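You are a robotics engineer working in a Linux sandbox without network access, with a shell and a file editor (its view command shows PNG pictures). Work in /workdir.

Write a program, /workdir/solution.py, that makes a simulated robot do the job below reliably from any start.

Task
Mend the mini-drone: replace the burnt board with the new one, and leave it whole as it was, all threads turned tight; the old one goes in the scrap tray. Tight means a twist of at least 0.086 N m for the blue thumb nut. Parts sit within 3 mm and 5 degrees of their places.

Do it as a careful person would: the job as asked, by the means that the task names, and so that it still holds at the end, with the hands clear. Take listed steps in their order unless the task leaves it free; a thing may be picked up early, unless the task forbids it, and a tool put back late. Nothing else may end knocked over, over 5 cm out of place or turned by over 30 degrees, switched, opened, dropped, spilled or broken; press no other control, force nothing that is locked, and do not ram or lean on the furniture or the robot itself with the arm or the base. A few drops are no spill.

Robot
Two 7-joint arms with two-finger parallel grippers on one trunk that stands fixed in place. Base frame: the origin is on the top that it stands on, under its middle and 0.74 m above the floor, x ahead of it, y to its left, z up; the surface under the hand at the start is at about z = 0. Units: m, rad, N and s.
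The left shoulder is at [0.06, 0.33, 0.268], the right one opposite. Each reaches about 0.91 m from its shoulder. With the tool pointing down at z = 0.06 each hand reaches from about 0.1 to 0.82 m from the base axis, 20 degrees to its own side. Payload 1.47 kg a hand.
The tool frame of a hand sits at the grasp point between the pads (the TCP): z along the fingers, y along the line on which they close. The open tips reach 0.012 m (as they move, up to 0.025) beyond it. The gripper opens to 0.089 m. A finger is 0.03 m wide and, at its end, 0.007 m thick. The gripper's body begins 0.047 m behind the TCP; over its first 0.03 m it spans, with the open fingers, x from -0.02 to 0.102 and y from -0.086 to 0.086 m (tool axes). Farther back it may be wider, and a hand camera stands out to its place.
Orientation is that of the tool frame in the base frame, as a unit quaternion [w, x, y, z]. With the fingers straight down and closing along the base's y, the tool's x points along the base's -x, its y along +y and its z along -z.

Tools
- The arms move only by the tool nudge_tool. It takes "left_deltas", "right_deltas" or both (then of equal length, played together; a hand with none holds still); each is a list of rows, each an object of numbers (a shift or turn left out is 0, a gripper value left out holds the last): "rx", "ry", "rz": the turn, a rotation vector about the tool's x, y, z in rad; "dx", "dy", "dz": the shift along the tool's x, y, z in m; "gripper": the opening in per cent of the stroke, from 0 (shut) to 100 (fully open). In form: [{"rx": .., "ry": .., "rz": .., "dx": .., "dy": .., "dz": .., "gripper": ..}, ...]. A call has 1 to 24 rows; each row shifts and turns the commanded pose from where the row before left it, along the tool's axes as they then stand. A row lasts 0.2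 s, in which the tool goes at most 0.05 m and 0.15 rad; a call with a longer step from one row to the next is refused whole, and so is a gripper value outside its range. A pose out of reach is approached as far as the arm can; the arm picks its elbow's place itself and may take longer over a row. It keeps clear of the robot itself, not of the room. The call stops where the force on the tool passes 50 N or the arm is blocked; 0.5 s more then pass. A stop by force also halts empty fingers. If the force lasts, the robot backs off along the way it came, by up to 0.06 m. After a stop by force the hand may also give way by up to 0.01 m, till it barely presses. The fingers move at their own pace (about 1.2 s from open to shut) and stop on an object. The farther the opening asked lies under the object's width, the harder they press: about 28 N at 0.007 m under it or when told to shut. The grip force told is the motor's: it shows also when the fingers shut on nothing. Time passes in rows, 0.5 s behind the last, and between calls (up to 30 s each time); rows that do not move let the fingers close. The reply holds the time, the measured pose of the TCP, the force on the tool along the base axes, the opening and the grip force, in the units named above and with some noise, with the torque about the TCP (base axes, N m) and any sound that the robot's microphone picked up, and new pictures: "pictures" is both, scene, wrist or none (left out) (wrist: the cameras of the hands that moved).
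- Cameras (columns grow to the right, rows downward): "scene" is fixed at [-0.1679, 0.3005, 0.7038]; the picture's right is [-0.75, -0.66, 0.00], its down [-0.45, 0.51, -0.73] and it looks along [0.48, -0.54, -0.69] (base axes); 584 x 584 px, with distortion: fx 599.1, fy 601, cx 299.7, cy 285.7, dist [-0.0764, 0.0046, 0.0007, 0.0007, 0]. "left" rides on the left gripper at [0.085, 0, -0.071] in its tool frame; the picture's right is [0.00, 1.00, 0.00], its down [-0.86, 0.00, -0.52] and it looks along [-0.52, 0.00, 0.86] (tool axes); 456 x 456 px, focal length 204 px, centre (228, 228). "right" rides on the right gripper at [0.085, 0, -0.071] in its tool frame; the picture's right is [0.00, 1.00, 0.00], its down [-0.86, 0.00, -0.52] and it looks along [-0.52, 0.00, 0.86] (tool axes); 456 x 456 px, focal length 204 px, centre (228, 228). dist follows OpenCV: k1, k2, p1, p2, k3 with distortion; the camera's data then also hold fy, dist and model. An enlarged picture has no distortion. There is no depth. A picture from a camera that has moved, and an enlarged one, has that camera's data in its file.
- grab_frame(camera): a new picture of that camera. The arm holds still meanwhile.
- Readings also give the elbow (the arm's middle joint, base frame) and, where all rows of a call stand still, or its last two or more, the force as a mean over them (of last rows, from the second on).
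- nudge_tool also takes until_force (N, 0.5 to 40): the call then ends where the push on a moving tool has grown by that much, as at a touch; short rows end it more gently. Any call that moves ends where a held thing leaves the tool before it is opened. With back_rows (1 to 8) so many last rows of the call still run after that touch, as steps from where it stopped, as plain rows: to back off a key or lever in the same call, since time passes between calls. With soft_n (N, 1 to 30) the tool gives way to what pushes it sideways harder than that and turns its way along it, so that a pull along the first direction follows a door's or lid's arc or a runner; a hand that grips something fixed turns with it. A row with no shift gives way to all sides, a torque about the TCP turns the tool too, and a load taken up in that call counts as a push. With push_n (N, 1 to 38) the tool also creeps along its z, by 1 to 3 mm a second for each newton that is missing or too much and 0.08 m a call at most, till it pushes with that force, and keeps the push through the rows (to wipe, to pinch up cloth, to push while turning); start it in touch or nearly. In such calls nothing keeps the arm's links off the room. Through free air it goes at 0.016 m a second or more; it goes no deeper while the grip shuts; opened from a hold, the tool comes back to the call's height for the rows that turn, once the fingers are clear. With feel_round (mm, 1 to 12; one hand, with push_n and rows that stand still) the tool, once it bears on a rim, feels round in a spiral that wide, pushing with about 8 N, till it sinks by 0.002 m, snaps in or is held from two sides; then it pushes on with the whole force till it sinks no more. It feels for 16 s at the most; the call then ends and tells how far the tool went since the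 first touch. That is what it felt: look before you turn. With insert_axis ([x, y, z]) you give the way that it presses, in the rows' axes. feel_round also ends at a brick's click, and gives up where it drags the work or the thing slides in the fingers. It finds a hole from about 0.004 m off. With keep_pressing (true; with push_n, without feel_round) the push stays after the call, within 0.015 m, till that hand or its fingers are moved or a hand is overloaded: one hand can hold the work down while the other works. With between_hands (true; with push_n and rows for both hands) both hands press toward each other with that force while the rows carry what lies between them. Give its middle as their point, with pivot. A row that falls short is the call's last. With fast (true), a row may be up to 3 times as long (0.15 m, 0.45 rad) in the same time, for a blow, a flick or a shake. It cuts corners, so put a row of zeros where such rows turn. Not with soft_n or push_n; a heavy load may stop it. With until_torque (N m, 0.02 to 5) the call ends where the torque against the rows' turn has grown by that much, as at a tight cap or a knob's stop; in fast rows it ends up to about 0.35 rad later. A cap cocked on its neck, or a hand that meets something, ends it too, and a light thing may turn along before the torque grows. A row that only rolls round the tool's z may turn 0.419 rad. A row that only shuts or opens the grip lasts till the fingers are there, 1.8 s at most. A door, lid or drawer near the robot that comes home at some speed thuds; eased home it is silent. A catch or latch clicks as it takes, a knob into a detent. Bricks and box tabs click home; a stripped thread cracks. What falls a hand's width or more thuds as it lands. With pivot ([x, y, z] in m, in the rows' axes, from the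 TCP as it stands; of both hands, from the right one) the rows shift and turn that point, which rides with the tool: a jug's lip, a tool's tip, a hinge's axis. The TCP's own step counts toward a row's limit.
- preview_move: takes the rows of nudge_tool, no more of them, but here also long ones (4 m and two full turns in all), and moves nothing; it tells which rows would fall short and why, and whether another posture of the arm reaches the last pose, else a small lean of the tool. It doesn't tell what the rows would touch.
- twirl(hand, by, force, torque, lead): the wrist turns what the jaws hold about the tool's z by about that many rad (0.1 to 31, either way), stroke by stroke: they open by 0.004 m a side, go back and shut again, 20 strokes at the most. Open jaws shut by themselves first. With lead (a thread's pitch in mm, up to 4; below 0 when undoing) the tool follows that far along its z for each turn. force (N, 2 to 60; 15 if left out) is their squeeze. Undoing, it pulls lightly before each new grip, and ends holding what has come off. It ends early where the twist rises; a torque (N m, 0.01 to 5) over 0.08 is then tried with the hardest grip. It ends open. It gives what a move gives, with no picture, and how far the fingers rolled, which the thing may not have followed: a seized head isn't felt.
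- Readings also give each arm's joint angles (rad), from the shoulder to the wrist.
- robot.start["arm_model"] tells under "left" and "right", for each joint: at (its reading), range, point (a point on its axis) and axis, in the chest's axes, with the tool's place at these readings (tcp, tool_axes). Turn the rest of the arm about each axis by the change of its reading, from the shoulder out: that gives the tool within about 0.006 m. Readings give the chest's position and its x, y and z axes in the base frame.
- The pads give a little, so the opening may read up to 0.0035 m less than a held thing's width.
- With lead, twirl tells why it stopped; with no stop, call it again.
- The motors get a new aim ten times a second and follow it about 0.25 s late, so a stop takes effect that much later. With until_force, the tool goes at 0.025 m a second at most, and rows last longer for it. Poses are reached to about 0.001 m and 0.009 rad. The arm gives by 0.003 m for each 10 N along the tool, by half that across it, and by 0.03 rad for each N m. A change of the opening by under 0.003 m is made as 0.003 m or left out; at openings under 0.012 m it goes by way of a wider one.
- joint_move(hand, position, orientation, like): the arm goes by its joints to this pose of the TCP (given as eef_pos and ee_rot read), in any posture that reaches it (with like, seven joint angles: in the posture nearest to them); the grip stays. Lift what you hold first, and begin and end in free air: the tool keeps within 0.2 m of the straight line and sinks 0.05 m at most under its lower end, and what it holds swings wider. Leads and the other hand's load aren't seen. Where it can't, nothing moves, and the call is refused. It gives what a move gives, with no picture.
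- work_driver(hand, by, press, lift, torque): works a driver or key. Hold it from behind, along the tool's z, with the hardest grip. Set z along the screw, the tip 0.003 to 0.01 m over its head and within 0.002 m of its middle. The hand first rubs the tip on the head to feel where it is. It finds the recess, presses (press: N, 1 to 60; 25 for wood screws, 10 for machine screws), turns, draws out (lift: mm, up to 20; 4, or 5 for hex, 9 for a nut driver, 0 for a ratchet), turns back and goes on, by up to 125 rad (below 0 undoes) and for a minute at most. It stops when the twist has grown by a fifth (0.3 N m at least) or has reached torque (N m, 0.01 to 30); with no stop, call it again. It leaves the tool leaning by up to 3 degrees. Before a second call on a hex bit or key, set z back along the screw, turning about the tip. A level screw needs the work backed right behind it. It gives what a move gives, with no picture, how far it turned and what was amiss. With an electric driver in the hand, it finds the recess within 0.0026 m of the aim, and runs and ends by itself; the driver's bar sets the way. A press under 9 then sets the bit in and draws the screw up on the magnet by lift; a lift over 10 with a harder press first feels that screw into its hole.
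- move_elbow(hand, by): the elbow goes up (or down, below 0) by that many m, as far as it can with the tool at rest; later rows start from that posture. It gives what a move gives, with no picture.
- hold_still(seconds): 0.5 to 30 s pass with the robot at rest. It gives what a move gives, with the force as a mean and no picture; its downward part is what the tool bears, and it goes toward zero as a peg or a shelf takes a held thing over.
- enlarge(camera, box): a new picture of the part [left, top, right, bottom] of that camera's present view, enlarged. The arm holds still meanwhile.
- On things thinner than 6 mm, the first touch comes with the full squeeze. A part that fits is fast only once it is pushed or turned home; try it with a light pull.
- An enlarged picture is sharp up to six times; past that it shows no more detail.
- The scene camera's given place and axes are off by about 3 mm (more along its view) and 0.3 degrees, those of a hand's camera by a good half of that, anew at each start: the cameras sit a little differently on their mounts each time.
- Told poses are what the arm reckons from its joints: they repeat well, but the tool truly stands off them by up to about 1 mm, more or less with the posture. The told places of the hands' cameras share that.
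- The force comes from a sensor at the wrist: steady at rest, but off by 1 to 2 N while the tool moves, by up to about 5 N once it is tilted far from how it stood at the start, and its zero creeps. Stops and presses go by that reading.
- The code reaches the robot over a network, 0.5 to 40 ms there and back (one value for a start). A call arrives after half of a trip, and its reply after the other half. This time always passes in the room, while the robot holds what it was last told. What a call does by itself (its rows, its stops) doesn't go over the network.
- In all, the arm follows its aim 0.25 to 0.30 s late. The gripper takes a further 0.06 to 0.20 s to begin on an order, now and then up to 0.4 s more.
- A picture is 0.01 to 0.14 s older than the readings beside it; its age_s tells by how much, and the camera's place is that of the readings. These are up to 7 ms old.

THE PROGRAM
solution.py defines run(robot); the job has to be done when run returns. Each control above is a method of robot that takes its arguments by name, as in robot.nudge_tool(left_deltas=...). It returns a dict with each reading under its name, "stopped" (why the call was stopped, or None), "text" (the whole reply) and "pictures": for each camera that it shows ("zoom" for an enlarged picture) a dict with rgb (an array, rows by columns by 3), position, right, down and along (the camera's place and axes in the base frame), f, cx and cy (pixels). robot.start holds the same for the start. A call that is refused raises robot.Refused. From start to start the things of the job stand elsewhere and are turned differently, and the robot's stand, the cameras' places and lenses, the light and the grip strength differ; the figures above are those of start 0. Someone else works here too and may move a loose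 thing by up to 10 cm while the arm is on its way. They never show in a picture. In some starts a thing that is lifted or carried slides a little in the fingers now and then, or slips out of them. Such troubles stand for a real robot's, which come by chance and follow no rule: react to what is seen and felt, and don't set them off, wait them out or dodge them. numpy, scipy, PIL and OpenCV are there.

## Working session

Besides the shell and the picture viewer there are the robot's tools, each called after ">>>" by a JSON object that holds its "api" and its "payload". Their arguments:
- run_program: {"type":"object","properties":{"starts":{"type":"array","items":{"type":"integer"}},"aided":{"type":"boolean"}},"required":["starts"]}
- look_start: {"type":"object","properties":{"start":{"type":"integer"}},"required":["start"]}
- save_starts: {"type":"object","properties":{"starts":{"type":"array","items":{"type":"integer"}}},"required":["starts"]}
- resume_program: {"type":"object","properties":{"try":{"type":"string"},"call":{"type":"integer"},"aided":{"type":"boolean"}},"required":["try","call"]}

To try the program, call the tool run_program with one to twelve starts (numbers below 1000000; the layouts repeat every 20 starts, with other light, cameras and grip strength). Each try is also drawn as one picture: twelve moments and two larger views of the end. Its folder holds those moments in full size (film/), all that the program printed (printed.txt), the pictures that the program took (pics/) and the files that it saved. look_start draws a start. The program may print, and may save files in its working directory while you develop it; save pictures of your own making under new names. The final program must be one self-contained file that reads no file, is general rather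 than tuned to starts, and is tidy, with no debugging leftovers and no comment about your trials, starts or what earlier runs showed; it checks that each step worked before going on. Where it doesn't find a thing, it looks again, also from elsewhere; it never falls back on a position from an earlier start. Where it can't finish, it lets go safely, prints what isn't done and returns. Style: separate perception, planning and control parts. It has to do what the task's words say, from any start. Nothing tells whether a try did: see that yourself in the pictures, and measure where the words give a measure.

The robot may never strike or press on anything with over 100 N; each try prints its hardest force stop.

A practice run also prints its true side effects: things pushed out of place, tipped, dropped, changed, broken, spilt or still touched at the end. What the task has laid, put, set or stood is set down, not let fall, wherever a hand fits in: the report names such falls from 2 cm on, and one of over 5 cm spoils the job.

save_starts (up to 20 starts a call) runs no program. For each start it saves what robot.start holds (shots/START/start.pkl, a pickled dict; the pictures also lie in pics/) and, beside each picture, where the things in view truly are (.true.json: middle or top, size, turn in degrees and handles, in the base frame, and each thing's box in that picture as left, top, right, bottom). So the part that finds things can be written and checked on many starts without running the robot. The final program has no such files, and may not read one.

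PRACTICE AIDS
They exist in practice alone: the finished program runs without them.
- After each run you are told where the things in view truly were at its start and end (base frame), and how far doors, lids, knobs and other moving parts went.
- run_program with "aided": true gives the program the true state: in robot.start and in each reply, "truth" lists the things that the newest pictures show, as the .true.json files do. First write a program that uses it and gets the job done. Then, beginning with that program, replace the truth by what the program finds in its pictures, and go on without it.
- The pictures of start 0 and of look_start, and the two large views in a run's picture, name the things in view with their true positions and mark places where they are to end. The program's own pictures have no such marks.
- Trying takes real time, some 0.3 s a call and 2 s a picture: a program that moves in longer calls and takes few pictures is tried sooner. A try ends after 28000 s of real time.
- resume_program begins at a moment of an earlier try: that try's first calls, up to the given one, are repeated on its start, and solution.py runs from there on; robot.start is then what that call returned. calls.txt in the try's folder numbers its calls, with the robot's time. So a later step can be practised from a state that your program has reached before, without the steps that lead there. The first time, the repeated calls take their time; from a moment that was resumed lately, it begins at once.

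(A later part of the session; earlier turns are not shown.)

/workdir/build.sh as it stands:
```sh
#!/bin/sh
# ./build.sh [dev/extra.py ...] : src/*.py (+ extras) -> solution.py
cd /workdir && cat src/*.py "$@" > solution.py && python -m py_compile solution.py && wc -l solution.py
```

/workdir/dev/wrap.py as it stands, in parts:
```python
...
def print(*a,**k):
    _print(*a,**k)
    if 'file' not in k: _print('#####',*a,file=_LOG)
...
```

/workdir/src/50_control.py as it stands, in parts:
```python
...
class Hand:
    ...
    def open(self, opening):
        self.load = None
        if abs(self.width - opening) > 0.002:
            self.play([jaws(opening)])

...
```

View /tmp/s215.png

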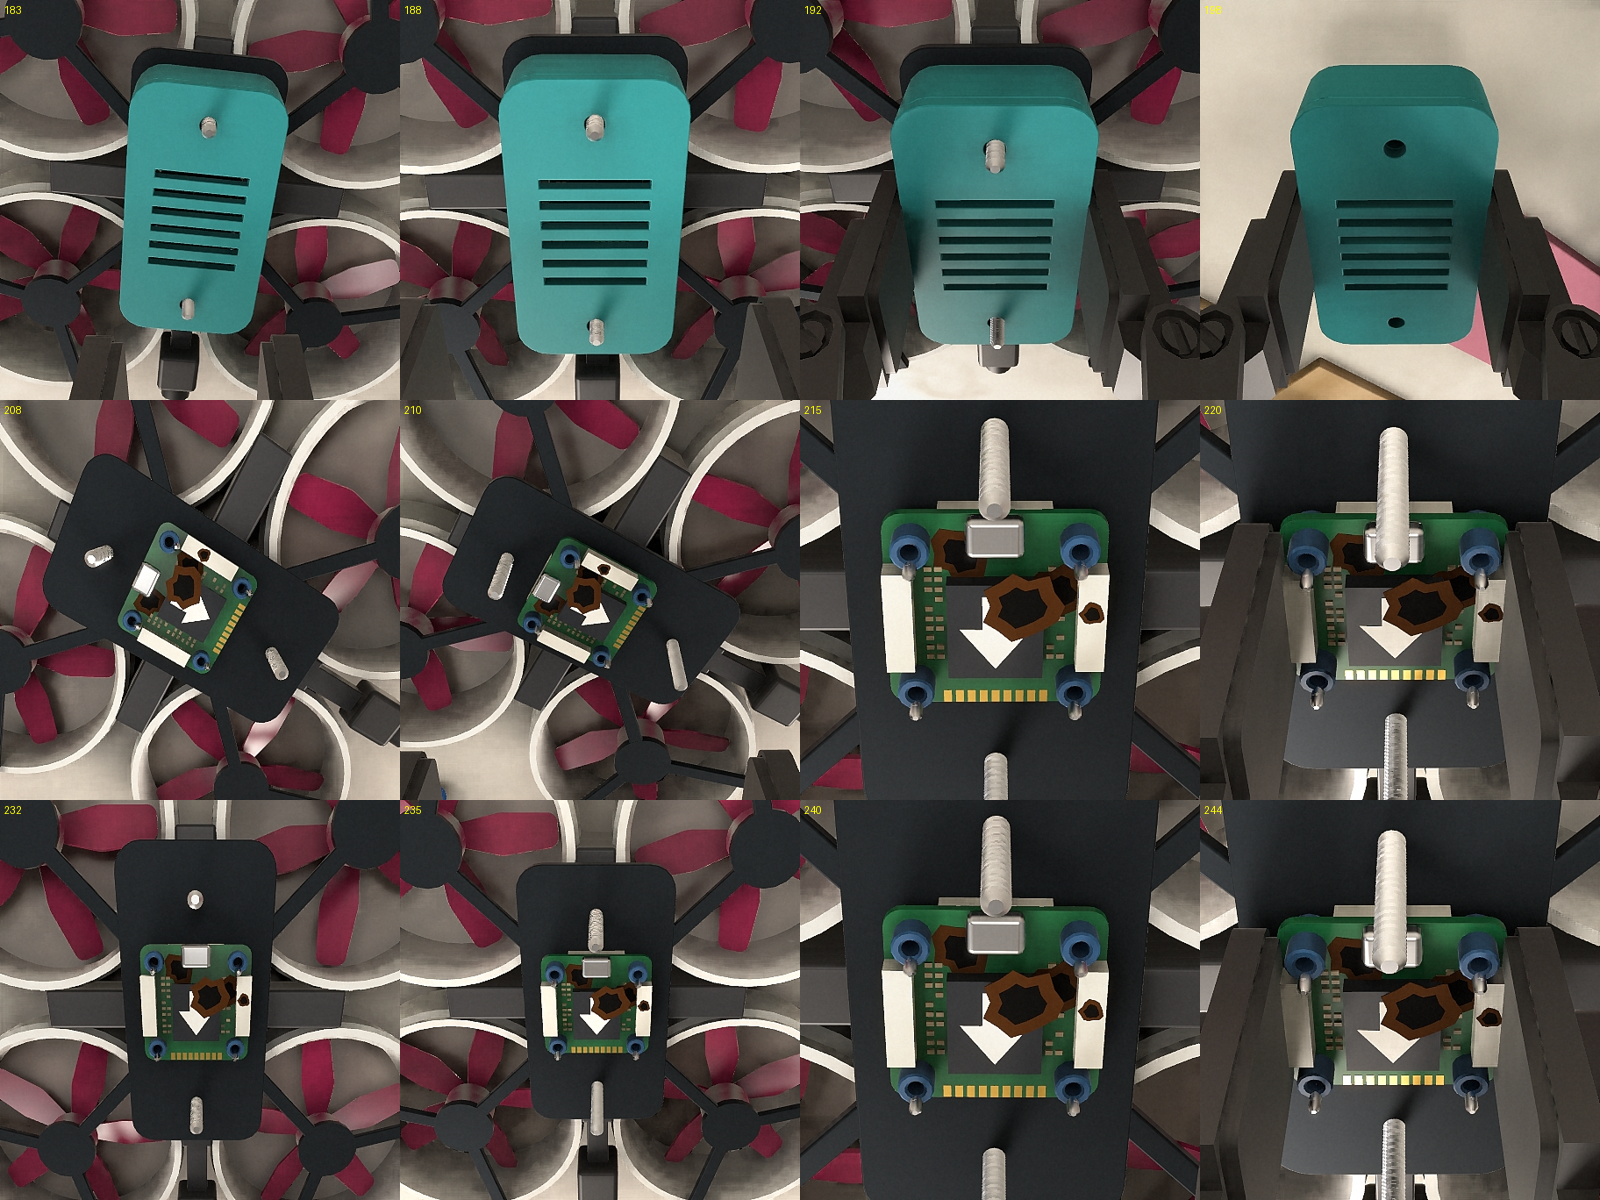

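```bash
cd /workdir && ls runs | sed -n '/^027/,$p' | tr '\n' ' '; for f in dev/x9.py dev/x10.py dev/x11.py; do echo "--- $f"; cat $f; done; for d in runs/02[89]_* runs/03[0-8]_*; do echo "== $d"; head -c 700 $d/printed.txt; done
```

```text
027_start100 027_start101 027_start102 027_start103 027_start104 027_start105 027_start106 027_start107 027_start108 027_start109 027_start110 027_start111 028_start103 029_start103 030_start103 031_start103 032_start103 033_start103 034_start103 035_start103 036_start103 037_start103 038_start103 039_start103 039_start112 039_start113 040_start103 041_start0 041_start13 041_start2 041_start5 042_start214 042_start215 042_start216 042_start217 042_start218 042_start219 042_start220 042_start221 042_start222 042_start223 042_start224 042_start225 --- dev/x9.py

def run(robot):
    robot=_Proxy(robot); hand=Hand(robot); helper=Helper(robot); bench=Bench(hand)
    def truth():
        r=robot.grab_frame(camera='left')
        return [(np.round(np.array(t['centre'])*1e3).astype(int).tolist(),t['yaw'],t['tilt']) for t in r['truth'] if t['name'] in('ducted frame','burnt board')]
    def show(tag):
        r=robot.hold_still(seconds=0.5); hand.note(r)
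        print(tag,np.round(hand.pose[:3,3]*1e3,1),hand.width,'F',hand.force.round(1),r['left_ft_torque'],r['right_ft_force'],truth())
    robot.nudge_tool(right_deltas=[{}]*6,push_n=30,keep_pressing=True,insert_axis=[0.6051864057360395, -0.0, 0.7960837985490559])
    show('shut')
    for A in (0.08,0.16,0.24):
        for s in (1,-1):
            hand.play(rolls(s*A,0.04)); show(f'{s*A}')
            hand.look_at(carry(hand.pose,[0,0,0.02]),0.07)
            hand.play(rolls(-s*A,0.04))
    show('end')
    hand.play([jaws(0.046)]); show('open')
    hand.look_at(carry(hand.pose,[0,0,0.02]),0.07)
--- dev/x10.py

def run(robot):
    r=robot.grab_frame(camera='left')
    print(r.get('left_eef_pos'),robot.start.get('left_eef_pos'),robot.start.get('left_grip_width'))
    for t in r['truth']:
        if t['name'] in('ducted frame','burnt board','drone canopy'): print(t)
--- dev/x11.py

def run(robot):
    def leaf(tag):
        r=robot.grab_frame(camera="scene")
        print(tag,[(t.get('centre'),t.get('yaw')) for t in r.get('truth') or [] if 'mini-drone leaflet' in t['name']])
    leaf('before')
    h=Helper(robot)
    axes=turn([0,0,np.radians(-60)+np.pi])@turn([0,-STEADYING_LEAN,0])@FINGERS_DOWN
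    h.tool=pose([0.3008694321856579,-0.1974817907028984,0.17818380725121793-0.12],axes)
    r=robot.joint_move(hand="right",position=raised(h.tool,0.12)[:3,3].tolist(),orientation=quaternion(h.tool),like=h.AT_WORK)
    print(r['right_joint angles'],r['right_elbow'])
    leaf('hover')
    h.sink(h.HOVER-0.025,0.02,first=[jaws(STEADYING_GAP)],until_force=8); leaf('low')
    h.sink(h.height+0.006,0.0015,until_force=3); leaf('touch')
    h.stow(); leaf('stowed')
== runs/028_start103
start [ 235.9 -114.9   59.9] w 0.0343 F [-0.49 -0.81  0.3 ] T [0.03, -0.09, 0.02] {'ducted': ([232.0, -115.0, 30.0], -88.0, 0), 'burnt ': ([236.0, -115.0, 38.0], -88.0, 0)}
up0 [ 235.7 -115.2   63.8] w 0.0343 F [-0.53 -0.33 -2.49] T [0.06, -0.07, 0.0] {'ducted': ([232.0, -115.0, 34.0], -88.0, 0), 'burnt ': ([236.0, -115.0, 41.0], -88.0, 0)}
up1 [ 235.6 -114.9   69.5] w 0.0343 F [-0.63 -0.11 -2.73] T [0.0, -0.11, 0.0] {'ducted': ([232.0, -115.0, 40.0], -88.0, 0), 'burnt ': ([236.0, -115.0, 47.0], -88.0, 0)}
up2 [ 235.5 -114.7   74.2] w 0.0343 F [-0.6  -0.22 -2.93] T [-0.01, -0.1, 0.0] {'ducted': ([232.0, -115.0, 45.0], -89.0, 0), 'burnt ': ([235.0, -115.0, 52.0], -89.0, 0)}
up3 [ 235.7 -114.9== runs/029_start103
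[235.3 -113.1 33.0] y-178.4 t0.0
open [ 235.1 -115.3   59. ] w 0.0455 F [-0.56 -0.4  -0.33] T [0.06, -0.07, 0.0] {'ducted': ([233.0, -115.0, 30.0], -88.0, 0), 'burnt ': ([236.0, -115.0, 38.0], -88.0, 0)}
shut [ 235.  -115.1   59. ] w 0.0343 F [-0.86  0.79 -0.04] T [0.1, -0.06, 0.02] {'ducted': ([233.0, -115.0, 30.0], -88.0, 0), 'burnt ': ([236.0, -115.0, 38.0], -88.0, 0)}
up0 [ 235.1 -115.2   59.7] w 0.0343 F [ 0.21 -1.16 -2.12] T [0.17, -0.06, 0.02] {'ducted': ([233.0, -115.0, 31.0], -88.0, 0), 'burnt ': ([236.0, -115.0, 38.0], -88.0, 0)}
up1 [ 235.2 -115.1   60.1] w 0.0343 F [ 0.22 -1.42 -2.61] T [0.21, -0.08, 0.01] {'ducted': ([233.0, -115.0, 31.0], -88.0, 1), 'burnt ': ([236.0, -115.0, 3== runs/030_start103
None [0.1828, -0.1389, 0.1539] 0.0257
{'name': 'ducted frame', 'centre': [0.237, -0.116, 0.03], 'size': [0.19, 0.19, 0.06], 'yaw': -88.0, 'tilt': 0, 'foot_top_z': [0.0, 0.061]}
{'name': 'drone canopy', 'centre': [0.238, -0.116, 0.043], 'size': [0.045, 0.084, 0.02], 'yaw': -88.0, 'tilt': 0, 'foot_top_z': [0.033, 0.053]}
{'name': 'burnt board', 'centre': [0.238, -0.116, 0.038], 'size': [0.034, 0.034, 0.009], 'yaw': -88.0, 'tilt': 0, 'foot_top_z': [0.033, 0.042]}
== runs/031_start103
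None [0.2375, -0.1156, 0.0953] 0.0449
{'name': 'ducted frame', 'centre': [0.232, -0.116, 0.03], 'size': [0.19, 0.19, 0.06], 'yaw': -88.0, 'tilt': 0, 'foot_top_z': [0.0, 0.061]}
{'name': 'drone canopy', 'centre': [0.233, -0.116, 0.078], 'size': [0.045, 0.084, 0.02], 'yaw': -88.0, 'tilt': 1, 'foot_top_z': [0.067, 0.089]}
== runs/032_start103
shut [ 235.  -115.2   58.9] F [-0.9  0.9 -0.1] [0.0, -0.4, 9.9] [([233, -115, 30], -88.0, 0), ([236, -115, 38], -88.0, 0)]
press [ 235.1 -115.2   58.9] F [-2.   3.6  6. ] [0.0, -0.3, 9.8] [([233, -115, 30], -88.0, 0), ([236, -115, 38], -88.0, 0)]
un [ 235.1 -115.2   58.9] F [-0.6 -0.1 -0.3] [0.1, -0.2, 9.8] [([233, -115, 30], -88.0, 0), ([236, -115, 38], -88.0, 0)]
side0 [ 234.9 -115.2   58.9] F [ 2.  -0.1 -0.3] [-0.1, -0.2, 9.8] [([232, -115, 30], -88.0, 0), ([236, -115, 38], -88.0, 0)]
side1 [ 234.2 -114.9   58.9] F [1.8 0.4 0.4] [-0.3, 0.5, 9.9] [([232, -115, 30], -88.0, 0), ([235, -115, 38], -88.0, 0)]
side2 [ 233.9 -114.7   59. ] F [2.1 0.5 0.2] [-0.5, 1.0, 10.1] [([231, -115, 30], -88.== runs/033_start103
above [ 226.9 -115.4   86. ] w 0.0545 0.1 F [-0.7 -0.4 -0.4] [([232, -115, 30], -88.0, 0), ([236, -115, 38], -88.0, 0)]
True
down [ 227.1 -115.6   74.6] w 0.0545 0.1 F [-0.6  0.   0.1] [([233, -116, 30], -88.0, 0), ([236, -115, 38], -88.0, 0)]
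shut [ 226.7 -115.1   74.8] w 0.0036 25.8 F [-0.9  0.4 -0.1] [([257, -115, 30], -88.0, 0), ([260, -115, 38], -88.0, 0)]
later [ 226.7 -115.1   74.8] w 0.0036 25.7 F [-0.8  0.5 -0.1] [([257, -115, 30], -88.0, 0), ([260, -115, 38], -88.0, 0)]
open [ 226.7 -115.2   74.8] w 0.0531 0.1 F [-0.6 -0.1 -0.2] [([257, -115, 30], -88.0, 0), ([260, -115, 38], -88.0, 0)]
up [ 226.7 -115.2  124.4] w 0.0531 0.0 F [-0.7 -0.1 -0.4] [([257, -115, 30], -88.0, 0), ([260, -== runs/034_start103
above [ 226.  -128.    83.3] w 0.0644 0.0 F [-0.6  0.  -0.3] [([232, -115, 30], -88.0, 0), ([236, -115, 38], -88.0, 0)]
False
down [ 226.2 -127.9   56.5] w 0.0644 0.0 F [-0.5 -0.2  0.1] [([232, -115, 30], -88.0, 0), ([236, -115, 38], -88.0, 0)]
shut [ 226.  -127.9   56.6] w 0.0548 28.1 F [-0.5  0.  -0.3] [([233, -115, 30], -89.0, 0), ([236, -115, 38], -89.0, 0)]
later [ 226.  -127.9   56.5] w 0.0548 28.1 F [-0.6  0.1 -0.4] [([233, -115, 30], -89.0, 0), ([236, -115, 38], -89.0, 0)]
open [ 226.  -127.8   56.5] w 0.064 0.0 F [-0.8 -0.1 -0.4] [([233, -115, 30], -89.0, 0), ([236, -115, 38], -89.0, 0)]
up [ 226.2 -128.   106.1] w 0.064 0.1 F [-0.7 -0.1 -0.3] [([233, -115, 30], -89.0, 0), ([236, -1== runs/035_start103
start [ 226.2 -127.8   56.5] w 0.0548 28.1 F [-0.8 -0.  -0.4] [([233, -115, 30], -89.0, 0), ([236, -115, 38], -89.0, 0)]
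stopped: the jaws are shut, and hold nothing
twirled [ 226.2 -127.8   56.5] w 0.0548 27.5 F [-0.6  0.1 -0.2] [([233, -115, 30], -89.0, 0), ([236, -115, 38], -89.0, 0)]
stopped: the jaws are shut, and hold nothing
twirled [ 226.2 -127.8   56.5] w 0.0548 27.7 F [-0.8  0.1 -0.4] [([233, -115, 30], -89.0, 0), ([236, -115, 38], -89.0, 0)]
== runs/036_start103
start [ 226.4 -127.9   56.5] w 0.0644 0.1 F [-0.5 -0.2  0. ] [([232, -115, 30], -88.0, 0), ([236, -115, 38], -88.0, 0)]
stopped: the jaws are shut, and hold nothing
twirled [ 226.2 -127.9   56.5] w 0.0548 27.5 F [-0.8  0.2 -0.3] [([233, -115, 30], -89.0, 0), ([236, -115, 38], -89.0, 0)]
stopped: the jaws are shut, and hold nothing
twirled [ 226.2 -127.8   56.6] w 0.0548 27.7 F [-0.7  0.1 -0.3] [([233, -115, 30], -89.0, 0), ([236, -115, 38], -89.0, 0)]
== runs/037_start103
shut [ 235.1 -115.2   58.9] F [-0.8  0.9 -0.3] [0.14, -0.04, 0.04] [-3.2, 0.6, 25.2] [([233, -115, 30], -88.0, 0), ([236, -115, 38], -88.0, 0)]
c0 2.0  [ 235.6 -114.9   59.7] F [ 1.5 -2.6 -3.7] [0.23, 0.05, 0.11] [-3.2, 1.7, 24.9] [([233, -115, 30], -89.0, 0), ([236, -115, 38], -89.0, 0)]
c1 3.8  [ 235.8 -114.7   60.9] F [ 2.4 -3.8 -6.7] [0.18, 0.15, 0.14] [-3.2, 2.1, 24.8] [([233, -115, 31], -89.0, 0), ([237, -115, 38], -89.0, 0)]
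c2 4.1  [ 235.5 -114.4   61.2] F [ 2.7 -2.3 -5.8] [0.19, 0.03, 0.16] [-3.4, 2.4, 24.8] [([233, -115, 31], -88.0, 0), ([237, -114, 38], -88.0, 0)]
c3 4.8  [ 235.3 -114.8   62.5] F [ 2.7 -1.7 -6.2] [0.21, 0.05, 0.2] [-3.6, 2.1, 24.7] [([233, -115, 31], -89.0, 0), ([== runs/038_start103
shut [ 235.1 -115.2   58.9] 0.0343 F [-0.8  0.8 -0.3] [0.15, -0.04, 0.03] [-4.5, 2.4, 30.1] [([233, -115, 30], -88.0, 0), ([236, -115, 38], -88.0, 0)]
0.08 [ 239.2 -113.7   59.2] 0.0343 F [ 4.6  2.2 -0.3] [0.08, -0.09, 0.87] [-6.4, 1.1, 29.8] [([237, -114, 30], -91.0, 0), ([240, -114, 38], -91.0, 0)]
-0.08 [ 235.1 -116.7   59.1] 0.0343 F [-0.7 -3.6 -0.2] [-0.11, -0.26, -0.2] [-7.0, 0.9, 29.1] [([233, -117, 30], -85.0, 0), ([236, -117, 38], -85.0, 0)]
0.16 [ 242.1 -112.1   58.9] 0.0373 F [ 7.7  1.8 -0.4] [0.13, -0.29, 1.04] [-10.8, 0.9, 28.1] [([241, -113, 30], -90.0, 0), ([245, -113, 38], -90.0, 0)]
-0.16 [ 235.4 -118.6   59.5] 0.0343 F [ 1.5 -8.  -0.4] [0.01, -0.23, -0.49] [-4.5, 7.8, 28.2]
```

```bash
cd /workdir && sed -n '26,176p' runs/042_start215/calls.txt | awk '{printf "%s:%s:%s ", $1,$2,substr($4,1,5)}'; echo; for d in runs/028_* runs/029_* runs/032_* runs/037_* runs/038_*; do echo "== $d"; cut -c1-200 $d/printed.txt; done
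```

```text
26:37.5:previ 27:39.0:nudge 28:43.6:nudge 29:44.6:hold_ 30:44.7:enlar 31:46.5:nudge 32:48.8:nudge 33:48.9:previ 34:48.9:previ 35:51.3:nudge 36:52.6:nudge 37:56.0:nudge 38:56.8:nudge 39:60.6:nudge 40:61.9:nudge 41:65.3:nudge 42:66.1:nudge 43:69.8:nudge 44:71.0:nudge 45:74.4:nudge 46:75.1:nudge 47:78.9:nudge 48:80.3:nudge 49:83.6:nudge 50:85.2:nudge 51:89.7:nudge 52:90.9:nudge 53:94.5:nudge 54:95.2:nudge 55:99.4:nudge 56:100.5:nudge 57:103.9:nudge 58:104.7:nudge 59:108.4:nudge 60:109.8:nudge 61:113.2:nudge 62:113.9:nudge 63:117.6:nudge 64:118.7:hold_ 65:120.0:nudge 66:123.5:nudge 67:124.2:nudge 68:126.0:nudge 69:127.1:hold_ 70:128.0:nudge 71:128.8:nudge 72:128.8:enlar 73:130.1:nudge 74:131.1:hold_ 75:133.8:previ 76:139.2:nudge 77:140.5:nudge 78:140.6:enlar 79:142.6:nudge 80:144.2:nudge 81:146.9:nudge 82:148.1:nudge 83:149.4:nudge 84:150.3:move_ 85:150.4:previ 86:152.9:nudge 87:153.0:enlar 88:154.9:nudge 89:155.0:enlar 90:155.2:previ 91:156.9:nudge 92:157.9:hold_ 93:158.0:enlar 94:159.8:nudge 95:162.3:nudge 96:162.4:previ 97:162.4:previ 98:164.4:nudge 99:165.8:nudge 100:169.1:nudge 101:169.9:nudge 102:173.5:nudge 103:174.6:nudge 104:178.0:nudge 105:178.8:nudge 106:182.3:nudge 107:183.5:nudge 108:187.0:nudge 109:187.7:nudge 110:191.5:nudge 111:192.9:nudge 112:196.3:nudge 113:197.1:nudge 114:200.9:nudge 115:202.2:nudge 116:205.6:nudge 117:206.4:nudge 118:210.3:nudge 119:211.5:nudge 120:214.9:nudge 121:215.7:nudge 122:219.2:nudge 123:220.6:nudge 124:224.0:nudge 125:224.7:nudge 126:228.5:nudge 127:229.5:hold_ 128:230.7:nudge 129:234.1:nudge 130:234.8:nudge 131:236.6:nudge 132:237.6:hold_ 133:238.6:nudge 134:239.4:nudge 135:239.4:enlar 136:240.6:nudge 137:241.7:hold_ 138:244.4:previ 139:248.4:nudge 140:248.5:enlar 141:250.5:nudge 142:252.0:nudge 143:254.8:nudge 144:256.0:nudge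 145:257.3:nudge 146:258.4:move_ 147:258.4:previ 148:261.8:nudge 149:261.9:enlar 150:263.8:nudge 151:263.9:enlar 152:264.1:previ 153:265.5:nudge 154:267.4:nudge 155:268.5:hold_ 156:268.5:enlar 157:270.5:nudge 158:273.5:nudge 159:275.4:nudge 160:275.4:enlar 161:277.2:nudge 162:278.3:hold_ 163:279.3:previ 164:283.7:nudge 165:283.7:enlar 166:285.8:nudge 167:287.5:nudge 168:290.3:nudge 169:291.5:nudge 170:292.9:nudge 171:293.7:move_ 172:293.8:previ 173:297.1:nudge 174:297.2:enlar 175:299.2:nudge 176:299.2:enlar 
== runs/028_start103
start [ 235.9 -114.9   59.9] w 0.0343 F [-0.49 -0.81  0.3 ] T [0.03, -0.09, 0.02] {'ducted': ([232.0, -115.0, 30.0], -88.0, 0), 'burnt ': ([236.0, -115.0, 38.0], -88.0, 0)}
up0 [ 235.7 -115.2   63.8] w 0.0343 F [-0.53 -0.33 -2.49] T [0.06, -0.07, 0.0] {'ducted': ([232.0, -115.0, 34.0], -88.0, 0), 'burnt ': ([236.0, -115.0, 41.0], -88.0, 0)}
up1 [ 235.6 -114.9   69.5] w 0.0343 F [-0.63 -0.11 -2.73] T [0.0, -0.11, 0.0] {'ducted': ([232.0, -115.0, 40.0], -88.0, 0), 'burnt ': ([236.0, -115.0, 47.0], -88.0, 0)}
up2 [ 235.5 -114.7   74.2] w 0.0343 F [-0.6  -0.22 -2.93] T [-0.01, -0.1, 0.0] {'ducted': ([232.0, -115.0, 45.0], -89.0, 0), 'burnt ': ([235.0, -115.0, 52.0], -89.0, 0)}
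up3 [ 235.7 -114.9   79.7] w 0.0343 F [-0.81 -0.12 -2.72] T [0.03, -0.14, 0.0] {'ducted': ([232.0, -115.0, 50.0], -89.0, 0), 'burnt ': ([236.0, -115.0, 57.0], -89.0, 0)}
down [ 235.8 -114.8   59.8] w 0.0343 F [-0.71  0.14 -0.25] T [-0.06, -0.1, -0.01] {'ducted': ([232.0, -115.0, 30.0], -89.0, 0), 'burnt ': ([236.0, -115.0, 38.0], -89.0, 0)}
open [ 235.8 -114.8   59.8] w 0.0465 F [-0.6  -0.19 -0.04] T [0.02, -0.06, 0.01] {'ducted': ([232.0, -115.0, 30.0], -88.0, 0), 'burnt ': ([236.0, -115.0, 38.0], -88.0, 0)}
shut [ 235.8 -114.9   59.8] w 0.0343 F [-0.61 -0.19  0.24] T [0.03, -0.1, 0.01] {'ducted': ([232.0, -115.0, 30.0], -88.0, 0), 'burnt ': ([236.0, -115.0, 38.0], -88.0, 0)}
up0 [ 235.5 -114.7   63.4] w 0.0343 F [-0.78 -0.23 -2.48] T [0.05, -0.08, 0.0] {'ducted': ([232.0, -115.0, 34.0], -88.0, 0), 'burnt ': ([236.0, -115.0, 41.0], -88.0, 0)}
up1 [ 235.6 -114.9   69.4] w 0.0343 F [-0.75 -0.02 -2.49] T [0.0, -0.11, 0.01] {'ducted': ([232.0, -115.0, 40.0], -88.0, 0), 'burnt ': ([236.0, -115.0, 47.0], -88.0, 0)}
up2 [ 235.4 -114.7   74.2] w 0.0343 F [-0.68 -0.14 -2.56] T [0.0, -0.12, 0.01] {'ducted': ([232.0, -115.0, 44.0], -88.0, 0), 'burnt ': ([236.0, -115.0, 52.0], -88.0, 0)}
up3 [ 236.1 -114.9   79.3] w 0.0343 F [-0.71 -0.13 -2.73] T [0.03, -0.13, 0.01] {'ducted': ([233.0, -115.0, 50.0], -88.0, 0), 'burnt ': ([236.0, -115.0, 57.0], -88.0, 0)}
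== runs/029_start103
[235.3 -113.1 33.0] y-178.4 t0.0
open [ 235.1 -115.3   59. ] w 0.0455 F [-0.56 -0.4  -0.33] T [0.06, -0.07, 0.0] {'ducted': ([233.0, -115.0, 30.0], -88.0, 0), 'burnt ': ([236.0, -115.0, 38.0], -88.0, 0)}
shut [ 235.  -115.1   59. ] w 0.0343 F [-0.86  0.79 -0.04] T [0.1, -0.06, 0.02] {'ducted': ([233.0, -115.0, 30.0], -88.0, 0), 'burnt ': ([236.0, -115.0, 38.0], -88.0, 0)}
up0 [ 235.1 -115.2   59.7] w 0.0343 F [ 0.21 -1.16 -2.12] T [0.17, -0.06, 0.02] {'ducted': ([233.0, -115.0, 31.0], -88.0, 0), 'burnt ': ([236.0, -115.0, 38.0], -88.0, 0)}
up1 [ 235.2 -115.1   60.1] w 0.0343 F [ 0.22 -1.42 -2.61] T [0.21, -0.08, 0.01] {'ducted': ([233.0, -115.0, 31.0], -88.0, 1), 'burnt ': ([236.0, -115.0, 39.0], -88.0, 0)}
up2 [ 235.4 -114.7   61.1] w 0.0343 F [ 0.36 -1.79 -4.92] T [0.29, -0.03, 0.03] {'ducted': ([233.0, -115.0, 32.0], -88.0, 1), 'burnt ': ([236.0, -115.0, 40.0], -88.0, 0)}
up3 [ 235.  -115.1   61.8] w 0.0343 F [ 1.17 -0.7  -6.97] T [0.38, 0.02, 0.12] {'ducted': ([232.0, -115.0, 33.0], -88.0, 1), 'burnt ': ([236.0, -115.0, 40.0], -88.0, 1)}
up4 [ 235.3 -115.    62.4] w 0.0343 F [ 0.97 -1.69 -7.46] T [0.4, 0.02, 0.07] {'ducted': ([232.0, -115.0, 33.0], -88.0, 2), 'burnt ': ([236.0, -115.0, 41.0], -88.0, 1)}
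up5 [ 234.8 -115.    63.5] w 0.0343 F [ 1.31 -1.41 -7.56] T [0.45, -0.03, 0.12] {'ducted': ([232.0, -115.0, 34.0], -88.0, 2), 'burnt ': ([236.0, -115.0, 42.0], -88.0, 1)}
up6 [ 235.3 -115.3   64.1] w 0.0343 F [ 1.54 -2.5  -8.41] T [0.43, 0.03, 0.1] {'ducted': ([232.0, -115.0, 35.0], -88.0, 3), 'burnt ': ([236.0, -115.0, 43.0], -88.0, 1)}
up7 [ 235.  -115.4   65.2] w 0.0343 F [ 1.57 -2.64 -8.95] T [0.43, -0.04, 0.08] {'ducted': ([232.0, -115.0, 36.0], -88.0, 3), 'burnt ': ([236.0, -115.0, 44.0], -88.0, 1)}
up8 [ 235.1 -115.1   66.3] w 0.0343 F [ 1.32 -2.57 -8.84] T [0.45, -0.04, 0.06] {'ducted': ([232.0, -115.0, 37.0], -89.0, 4), 'burnt ': ([236.0, -115.0, 45.0], -88.0, 2)}
up9 [ 235.4 -115.4   67. ] w 0.0343 F [ 1.6  -2.91 -9.5 ] T [0.48, -0.02, 0.06] {'ducted': ([232.0, -115.0, 38.0], -89.0, 4), 'burnt ': ([236.0, -115.0, 46.0], -89.0, 2)}
up10 [ 235.4 -115.5   67.7] w 0.0343 F [ 1.66 -2.93 -9.76] T [0.5, -0.04, 0.06] {'ducted': ([233.0, -115.0, 39.0], -89.0, 5), 'burnt ': ([236.0, -115.0, 46.0], -89.0, 2)}
up11 [ 235.5 -115.3   68.6] w 0.0343 F [ 1.57 -2.47 -9.75] T [0.52, -0.03, 0.06] {'ducted': ([233.0, -115.0, 39.0], -89.0, 5), 'burnt ': ([236.0, -115.0, 47.0], -89.0, 2)}
up12 [ 235.6 -115.2   69.5] w 0.0343 F [ 1.63 -2.76 -9.93] T [0.52, -0.03, 0.07] {'ducted': ([233.0, -114.0, 40.0], -89.0, 5), 'burnt ': ([236.0, -115.0, 48.0], -89.0, 3)}
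up13 [ 235.6 -115.2   70.5] w 0.0343 F [  1.8   -3.34 -10.38] T [0.57, -0.01, 0.07] {'ducted': ([233.0, -114.0, 41.0], -89.0, 6), 'burnt ': ([236.0, -115.0, 49.0], -89.0, 3)}
up14 [ 235.5 -115.2   71.3] w 0.0343 F [  1.74  -3.36 -10.4 ] T [0.53, -0.02, 0.06] {'ducted': ([233.0, -114.0, 42.0], -89.0, 6), 'burnt ': ([236.0, -115.0, 50.0], -89.0, 3)}
up15 [ 234.9 -115.3   72.9] w 0.0343 F [  1.36  -3.27 -10.11] T [0.6, 0.01, 0.07] {'ducted': ([232.0, -114.0, 43.0], -89.0, 7), 'burnt ': ([236.0, -115.0, 51.0], -89.0, 4)}
down0 [ 235.  -115.4   72.3] w 0.0343 F [ 0.67 -2.56 -8.39] T [0.49, -0.05, 0.04] {'ducted': ([232.0, -114.0, 43.0], -89.0, 7), 'burnt ': ([236.0, -115.0, 51.0], -89.0, 4)}
down1 [ 235.1 -115.1   71.5] w 0.0343 F [ 0.14 -1.99 -6.55] T [0.39, -0.12, 0.03] {'ducted': ([232.0, -114.0, 42.0], -89.0, 6), 'burnt ': ([236.0, -115.0, 50.0], -89.0, 4)}
down2 [ 235.  -114.9   70.8] w 0.0343 F [-0.01 -1.8  -5.51] T [0.31, -0.12, 0.03] {'ducted': ([232.0, -114.0, 41.0], -89.0, 6), 'burnt ': ([236.0, -115.0, 49.0], -89.0, 4)}
down3 [ 235.3 -114.7   70.1] w 0.0343 F [-0.15 -1.76 -5.12] T [0.31, -0.19, 0.03] {'ducted': ([232.0, -114.0, 40.0], -89.0, 5), 'burnt ': ([236.0, -115.0, 48.0], -89.0, 4)}
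down4 [ 235.  -115.    69.1] w 0.0343 F [ 0.02 -0.51 -3.71] T [0.2, -0.26, 0.09] {'ducted': ([232.0, -115.0, 39.0], -89.0, 5), 'burnt ': ([236.0, -115.0, 47.0], -89.0, 3)}
down5 [ 235.3 -115.    68.1] w 0.0343 F [-0.15 -0.52 -2.99] T [0.17, -0.28, 0.06] {'ducted': ([233.0, -115.0, 38.0], -89.0, 4), 'burnt ': ([236.0, -115.0, 46.0], -89.0, 3)}
down6 [ 235.3 -115.2   67.1] w 0.0343 F [-0.51  0.73 -1.74] T [0.09, -0.38, 0.14] {'ducted': ([233.0, -115.0, 37.0], -88.0, 4), 'burnt ': ([236.0, -115.0, 46.0], -88.0, 3)}
down7 [ 235.4 -114.8   66.1] w 0.0343 F [-0.77  1.3  -0.57] T [0.02, -0.48, 0.11] {'ducted': ([233.0, -115.0, 36.0], -88.0, 3), 'burnt ': ([237.0, -115.0, 44.0], -88.0, 3)}
down8 [ 235.5 -114.7   65. ] w 0.0343 F [-1.29  1.23 -0.3 ] T [-0.1, -0.45, 0.06] {'ducted': ([233.0, -115.0, 35.0], -89.0, 2), 'burnt ': ([237.0, -115.0, 43.0], -89.0, 3)}
down9 [ 235.2 -115.1   64. ] w 0.0343 F [-0.91  2.18 -0.59] T [0.04, -0.45, 0.15] {'ducted': ([233.0, -115.0, 34.0], -88.0, 2), 'burnt ': ([236.0, -115.0, 42.0], -88.0, 2)}
down10 [ 235.3 -114.7   63.1] w 0.0343 F [-1.21  2.23 -0.3 ] T [-0.03, -0.44, 0.13] {'ducted': ([233.0, -115.0, 33.0], -88.0, 1), 'burnt ': ([236.0, -115.0, 41.0], -88.0, 2)}
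down11 [ 235.2 -114.8   61.8] w 0.0343 F [-1.14  2.32  0.26] T [-0.1, -0.37, 0.13] {'ducted': ([233.0, -115.0, 32.0], -88.0, 1), 'burnt ': ([236.0, -115.0, 40.0], -88.0, 1)}
down12 [ 235.3 -115.    60.9] w 0.0343 F [-0.98  2.44  0.85] T [-0.09, -0.36, 0.11] {'ducted': ([233.0, -115.0, 31.0], -88.0, 0), 'burnt ': ([236.0, -115.0, 39.0], -88.0, 1)}
down13 [ 235.6 -115.4   60.3] w 0.0343 F [-0.86  4.02  2.86] T [-0.1, -0.29, 0.15] {'ducted': ([233.0, -116.0, 30.0], -88.0, 0), 'burnt ': ([236.0, -116.0, 39.0], -88.0, 1)}
up0 [ 235.6 -115.4   60.3] w 0.0343 F [ 1.72 -1.16 -1.21] T [-0.16, -0.29, 0.15] {'ducted': ([233.0, -116.0, 30.0], -88.0, 0), 'burnt ': ([236.0, -116.0, 39.0], -88.0, 1)}
up1 [ 235.4 -115.1   60.6] w 0.0343 F [ 1.89 -1.73 -2.63] T [-0.11, -0.32, 0.15] {'ducted': ([233.0, -115.0, 31.0], -88.0, 0), 'burnt ': ([236.0, -115.0, 39.0], -88.0, 1)}
up2 [ 235.4 -115.2   61.1] w 0.0343 F [ 0.43 -0.51 -2.37] T [-0.05, -0.28, 0.09] {'ducted': ([233.0, -115.0, 31.0], -88.0, 0), 'burnt ': ([236.0, -115.0, 39.0], -88.0, 1)}
up3 [ 235.7 -115.3   62.1] w 0.0343 F [ 0.56 -1.35 -4.15] T [0.09, -0.19, 0.05] {'ducted': ([233.0, -115.0, 32.0], -88.0, 1), 'burnt ': ([237.0, -115.0, 40.0], -88.0, 1)}
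up4 [ 235.3 -114.9   62.8] w 0.0343 F [ 1.34 -2.33 -4.99] T [0.14, -0.17, 0.07] {'ducted': ([233.0, -115.0, 32.0], -88.0, 1), 'burnt ': ([236.0, -115.0, 41.0], -88.0, 1)}
up5 [ 235.5 -115.1   63.5] w 0.0343 F [ 0.85 -1.61 -5.41] T [0.17, -0.14, 0.07] {'ducted': ([233.0, -115.0, 33.0], -88.0, 2), 'burnt ': ([237.0, -115.0, 42.0], -88.0, 2)}
up6 [ 235.5 -115.    64.4] w 0.0343 F [ 1.07 -1.25 -5.66] T [0.22, -0.1, 0.08] {'ducted': ([233.0, -115.0, 34.0], -88.0, 2), 'burnt ': ([236.0, -115.0, 43.0], -88.0, 2)}
up7 [ 235.6 -115.    65.3] w 0.0343 F [ 1.24 -2.38 -6.9 ] T [0.26, -0.03, 0.04] {'ducted': ([233.0, -115.0, 35.0], -88.0, 3), 'burnt ': ([236.0, -115.0, 44.0], -88.0, 2)}
== runs/032_start103
shut [ 235.  -115.2   58.9] F [-0.9  0.9 -0.1] [0.0, -0.4, 9.9] [([233, -115, 30], -88.0, 0), ([236, -115, 38], -88.0, 0)]
press [ 235.1 -115.2   58.9] F [-2.   3.6  6. ] [0.0, -0.3, 9.8] [([233, -115, 30], -88.0, 0), ([236, -115, 38], -88.0, 0)]
un [ 235.1 -115.2   58.9] F [-0.6 -0.1 -0.3] [0.1, -0.2, 9.8] [([233, -115, 30], -88.0, 0), ([236, -115, 38], -88.0, 0)]
side0 [ 234.9 -115.2   58.9] F [ 2.  -0.1 -0.3] [-0.1, -0.2, 9.8] [([232, -115, 30], -88.0, 0), ([236, -115, 38], -88.0, 0)]
side1 [ 234.2 -114.9   58.9] F [1.8 0.4 0.4] [-0.3, 0.5, 9.9] [([232, -115, 30], -88.0, 0), ([235, -115, 38], -88.0, 0)]
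side2 [ 233.9 -114.7   59. ] F [2.1 0.5 0.2] [-0.5, 1.0, 10.1] [([231, -115, 30], -88.0, 0), ([235, -115, 38], -88.0, 0)]
side3 [ 233.  -115.1   59. ] F [2.9 0.5 0. ] [-1.2, 1.6, 10.3] [([230, -115, 30], -88.0, 0), ([234, -115, 38], -88.0, 0)]
side4 [ 232.5 -115.1   59. ] F [3.2 0.5 0.1] [-1.4, 1.2, 10.6] [([230, -115, 30], -88.0, 0), ([233, -115, 38], -88.0, 0)]
side5 [ 232.  -114.8   59.2] F [ 3.7  0.5 -0.3] [-2.0, 2.5, 10.5] [([229, -115, 30], -88.0, 0), ([233, -115, 38], -88.0, 0)]
side6 [ 231.5 -115.2   59. ] F [ 5.   0.2 -0.4] [-2.0, 1.9, 8.6] [([229, -115, 30], -87.0, 0), ([232, -115, 38], -87.0, 0)]
side7 [ 231.2 -115.4   59. ] F [ 5.1  0.3 -0.4] [-2.3, 1.8, 8.9] [([229, -116, 30], -87.0, 0), ([232, -115, 38], -87.0, 0)]
side8 [ 230.4 -115.3   59.1] F [ 6.  -0.8 -0.4] [-2.7, 2.0, 9.1] [([228, -116, 30], -87.0, 0), ([231, -115, 38], -87.0, 0)]
side9 [ 229.6 -115.3   59.2] F [ 6.5 -1.  -0.4] [-3.2, 1.9, 9.5] [([227, -116, 30], -87.0, 0), ([231, -115, 38], -87.0, 0)]
open [ 229.5 -115.4   59.2] F [-0.7 -0.4 -0.5] [-2.2, 2.2, 11.3] [([228, -116, 30], -87.0, 0), ([231, -116, 38], -87.0, 0)]
== runs/037_start103
shut [ 235.1 -115.2   58.9] F [-0.8  0.9 -0.3] [0.14, -0.04, 0.04] [-3.2, 0.6, 25.2] [([233, -115, 30], -88.0, 0), ([236, -115, 38], -88.0, 0)]
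c0 2.0  [ 235.6 -114.9   59.7] F [ 1.5 -2.6 -3.7] [0.23, 0.05, 0.11] [-3.2, 1.7, 24.9] [([233, -115, 30], -89.0, 0), ([236, -115, 38], -89.0, 0)]
c1 3.8  [ 235.8 -114.7   60.9] F [ 2.4 -3.8 -6.7] [0.18, 0.15, 0.14] [-3.2, 2.1, 24.8] [([233, -115, 31], -89.0, 0), ([237, -115, 38], -89.0, 0)]
c2 4.1  [ 235.5 -114.4   61.2] F [ 2.7 -2.3 -5.8] [0.19, 0.03, 0.16] [-3.4, 2.4, 24.8] [([233, -115, 31], -88.0, 0), ([237, -114, 38], -88.0, 0)]
c3 4.8  [ 235.3 -114.8   62.5] F [ 2.7 -1.7 -6.2] [0.21, 0.05, 0.2] [-3.6, 2.1, 24.7] [([233, -115, 31], -89.0, 0), ([237, -115, 38], -89.0, 0)]
c4 5.3 stopped in row 10 (left hand): the held thing left the tool; the commanded pose is now the measured one [ 233.4 -117.6   66.7] F [-1.2 -0.5  0.6] [0.02, -0.06, -0.01] [-3.2, -1.4, 23.6] [([233,
c5 7.3  [ 235.6 -115.1   66.5] F [-0.5 -0.2 -0.4] [0.03, -0.06, 0.0] [-4.1, -0.6, 24.4] [([233, -116, 30], -87.0, 0), ([236, -116, 38], -87.0, 0)]
c6 9.3  [ 235.8 -114.9   69.2] F [-0.5 -0.4 -0.4] [0.07, -0.08, 0.0] [-4.3, -0.2, 24.4] [([233, -116, 30], -87.0, 0), ([236, -116, 38], -87.0, 0)]
c7 11.3  [ 235.7 -115.    71.2] F [-0.6 -0.3 -0.3] [0.07, -0.09, 0.01] [-4.2, -0.2, 24.4] [([233, -116, 30], -87.0, 0), ([236, -116, 38], -87.0, 0)]
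c8 13.3  [ 235.5 -114.7   73.5] F [-0.7 -0.2 -0.3] [0.05, -0.07, 0.0] [-4.4, -0.2, 24.1] [([233, -116, 30], -87.0, 0), ([236, -116, 38], -87.0, 0)]
c9 15.3  [ 235.3 -114.6   76. ] F [-0.4 -0.4 -0.4] [0.04, -0.04, 0.01] [-4.6, -0.2, 24.4] [([233, -116, 30], -87.0, 0), ([237, -116, 38], -87.0, 0)]
c10 17.3  [ 235.7 -114.9   78. ] F [-0.6 -0.4 -0.4] [0.05, -0.08, 0.02] [-4.7, -0.4, 24.2] [([233, -116, 30], -87.0, 0), ([237, -116, 38], -87.0, 0)]
c11 19.3  [ 235.2 -115.    79.8] F [-0.6 -0.4 -0.5] [0.07, -0.09, 0.01] [-4.7, -0.5, 24.1] [([233, -116, 30], -87.0, 0), ([237, -116, 38], -87.0, 0)]
c12 21.3  [ 235.4 -114.8   82.3] F [-0.6 -0.4 -0.4] [0.06, -0.08, 0.02] [-4.8, -0.8, 24.0] [([233, -116, 30], -87.0, 0), ([237, -116, 38], -87.0, 0)]
c13 23.3  [ 235.6 -115.1   84.3] F [-0.6 -0.3 -0.3] [0.07, -0.1, 0.01] [-4.6, -0.2, 23.9] [([233, -116, 30], -87.0, 0), ([237, -116, 38], -87.0, 0)]
== runs/038_start103
shut [ 235.1 -115.2   58.9] 0.0343 F [-0.8  0.8 -0.3] [0.15, -0.04, 0.03] [-4.5, 2.4, 30.1] [([233, -115, 30], -88.0, 0), ([236, -115, 38], -88.0, 0)]
0.08 [ 239.2 -113.7   59.2] 0.0343 F [ 4.6  2.2 -0.3] [0.08, -0.09, 0.87] [-6.4, 1.1, 29.8] [([237, -114, 30], -91.0, 0), ([240, -114, 38], -91.0, 0)]
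-0.08 [ 235.1 -116.7   59.1] 0.0343 F [-0.7 -3.6 -0.2] [-0.11, -0.26, -0.2] [-7.0, 0.9, 29.1] [([233, -117, 30], -85.0, 0), ([236, -117, 38], -85.0, 0)]
0.16 [ 242.1 -112.1   58.9] 0.0373 F [ 7.7  1.8 -0.4] [0.13, -0.29, 1.04] [-10.8, 0.9, 28.1] [([241, -113, 30], -90.0, 0), ([245, -113, 38], -90.0, 0)]
-0.16 [ 235.4 -118.6   59.5] 0.0343 F [ 1.5 -8.  -0.4] [0.01, -0.23, -0.49] [-4.5, 7.8, 28.2] [([236, -119, 31], -81.0, 0), ([240, -118, 38], -81.0, 0)]
0.24 [ 240.7 -113.2   58.8] 0.0396 F [ 7.   1.2 -0.6] [0.13, -0.25, 0.87] [-5.5, 5.9, 26.2] [([245, -114, 30], -87.0, 0), ([249, -114, 38], -87.0, 0)]
-0.24 [ 230.7 -121.    59.4] 0.0363 F [ -2.1 -10.8  -0.6] [-0.19, 0.02, -0.91] [-0.2, 11.1, 16.2] [([241, -119, 30], -83.0, 0), ([244, -119, 38], -83.0, 0)]
end [ 235.1 -116.5   59.4] 0.0343 F [ 1.4 -3.7 -0.3] [-0.14, -0.29, -0.09] [0.2, 2.8, 13.9] [([246, -117, 30], -90.0, 0), ([249, -117, 38], -90.0, 0)]
open [ 234.9 -115.3   59. ] 0.0465 F [-0.5 -0.2 -0.5] [0.05, -0.03, 0.01] [-0.5, 3.1, 16.3] [([246, -117, 30], -90.0, 0), ([249, -117, 38], -90.0, 0)]
```

```bash
cd /workdir && python - <<'EOF'
from PIL import Image, ImageDraw
ids=[28,30,37,91,99,109,112,116,165,170,180,183]
W=400
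S=Image.new('RGB',(4*W,3*W))
for k,i in enumerate(ids):
    im=Image.open(f'runs/042_start215/pics/{i:03d}_zoom.png').resize((W,W)); ImageDraw.Draw(im).text((4,4),str(i),fill=(255,255,0)); S.paste(im,(k%4*W,k//4*W))
S.save('/tmp/s215.png')
EOF
```

```text
(no output)
```

View /tmp/s215.png

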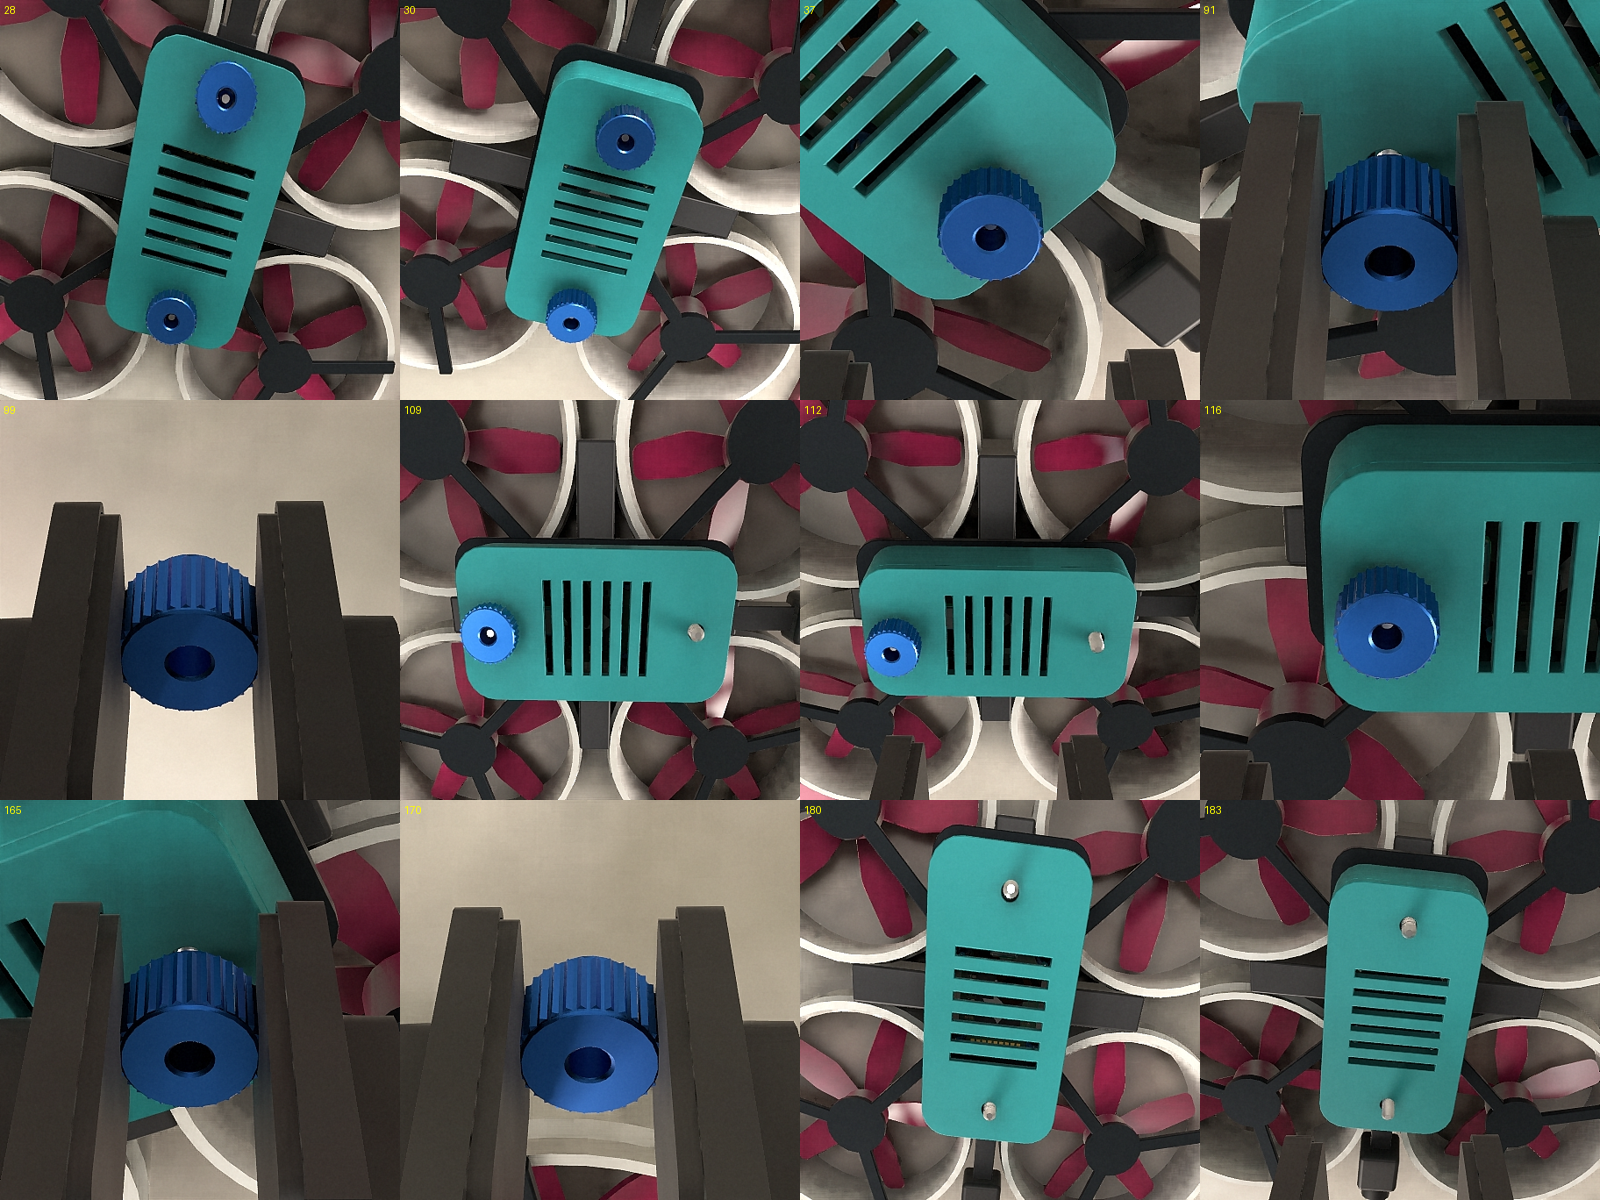

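```bash
cd /workdir && cat > dev/x10.py <<'EOF'

def run(robot):
    print(robot.start.get('left_eef_pos'),robot.start.get('left_grip_width'))
    for cam in ('left','scene'):
        r=robot.grab_frame(camera=cam)
        for t in r['truth']:
            if t['name'] in('ducted frame','burnt board','drone canopy'): print(cam,t['name'],t['centre'],t['yaw'],t['tilt'],t['foot_top_z'])
EOF
./build.sh dev/x10.py
```

```text
1939 solution.py
```

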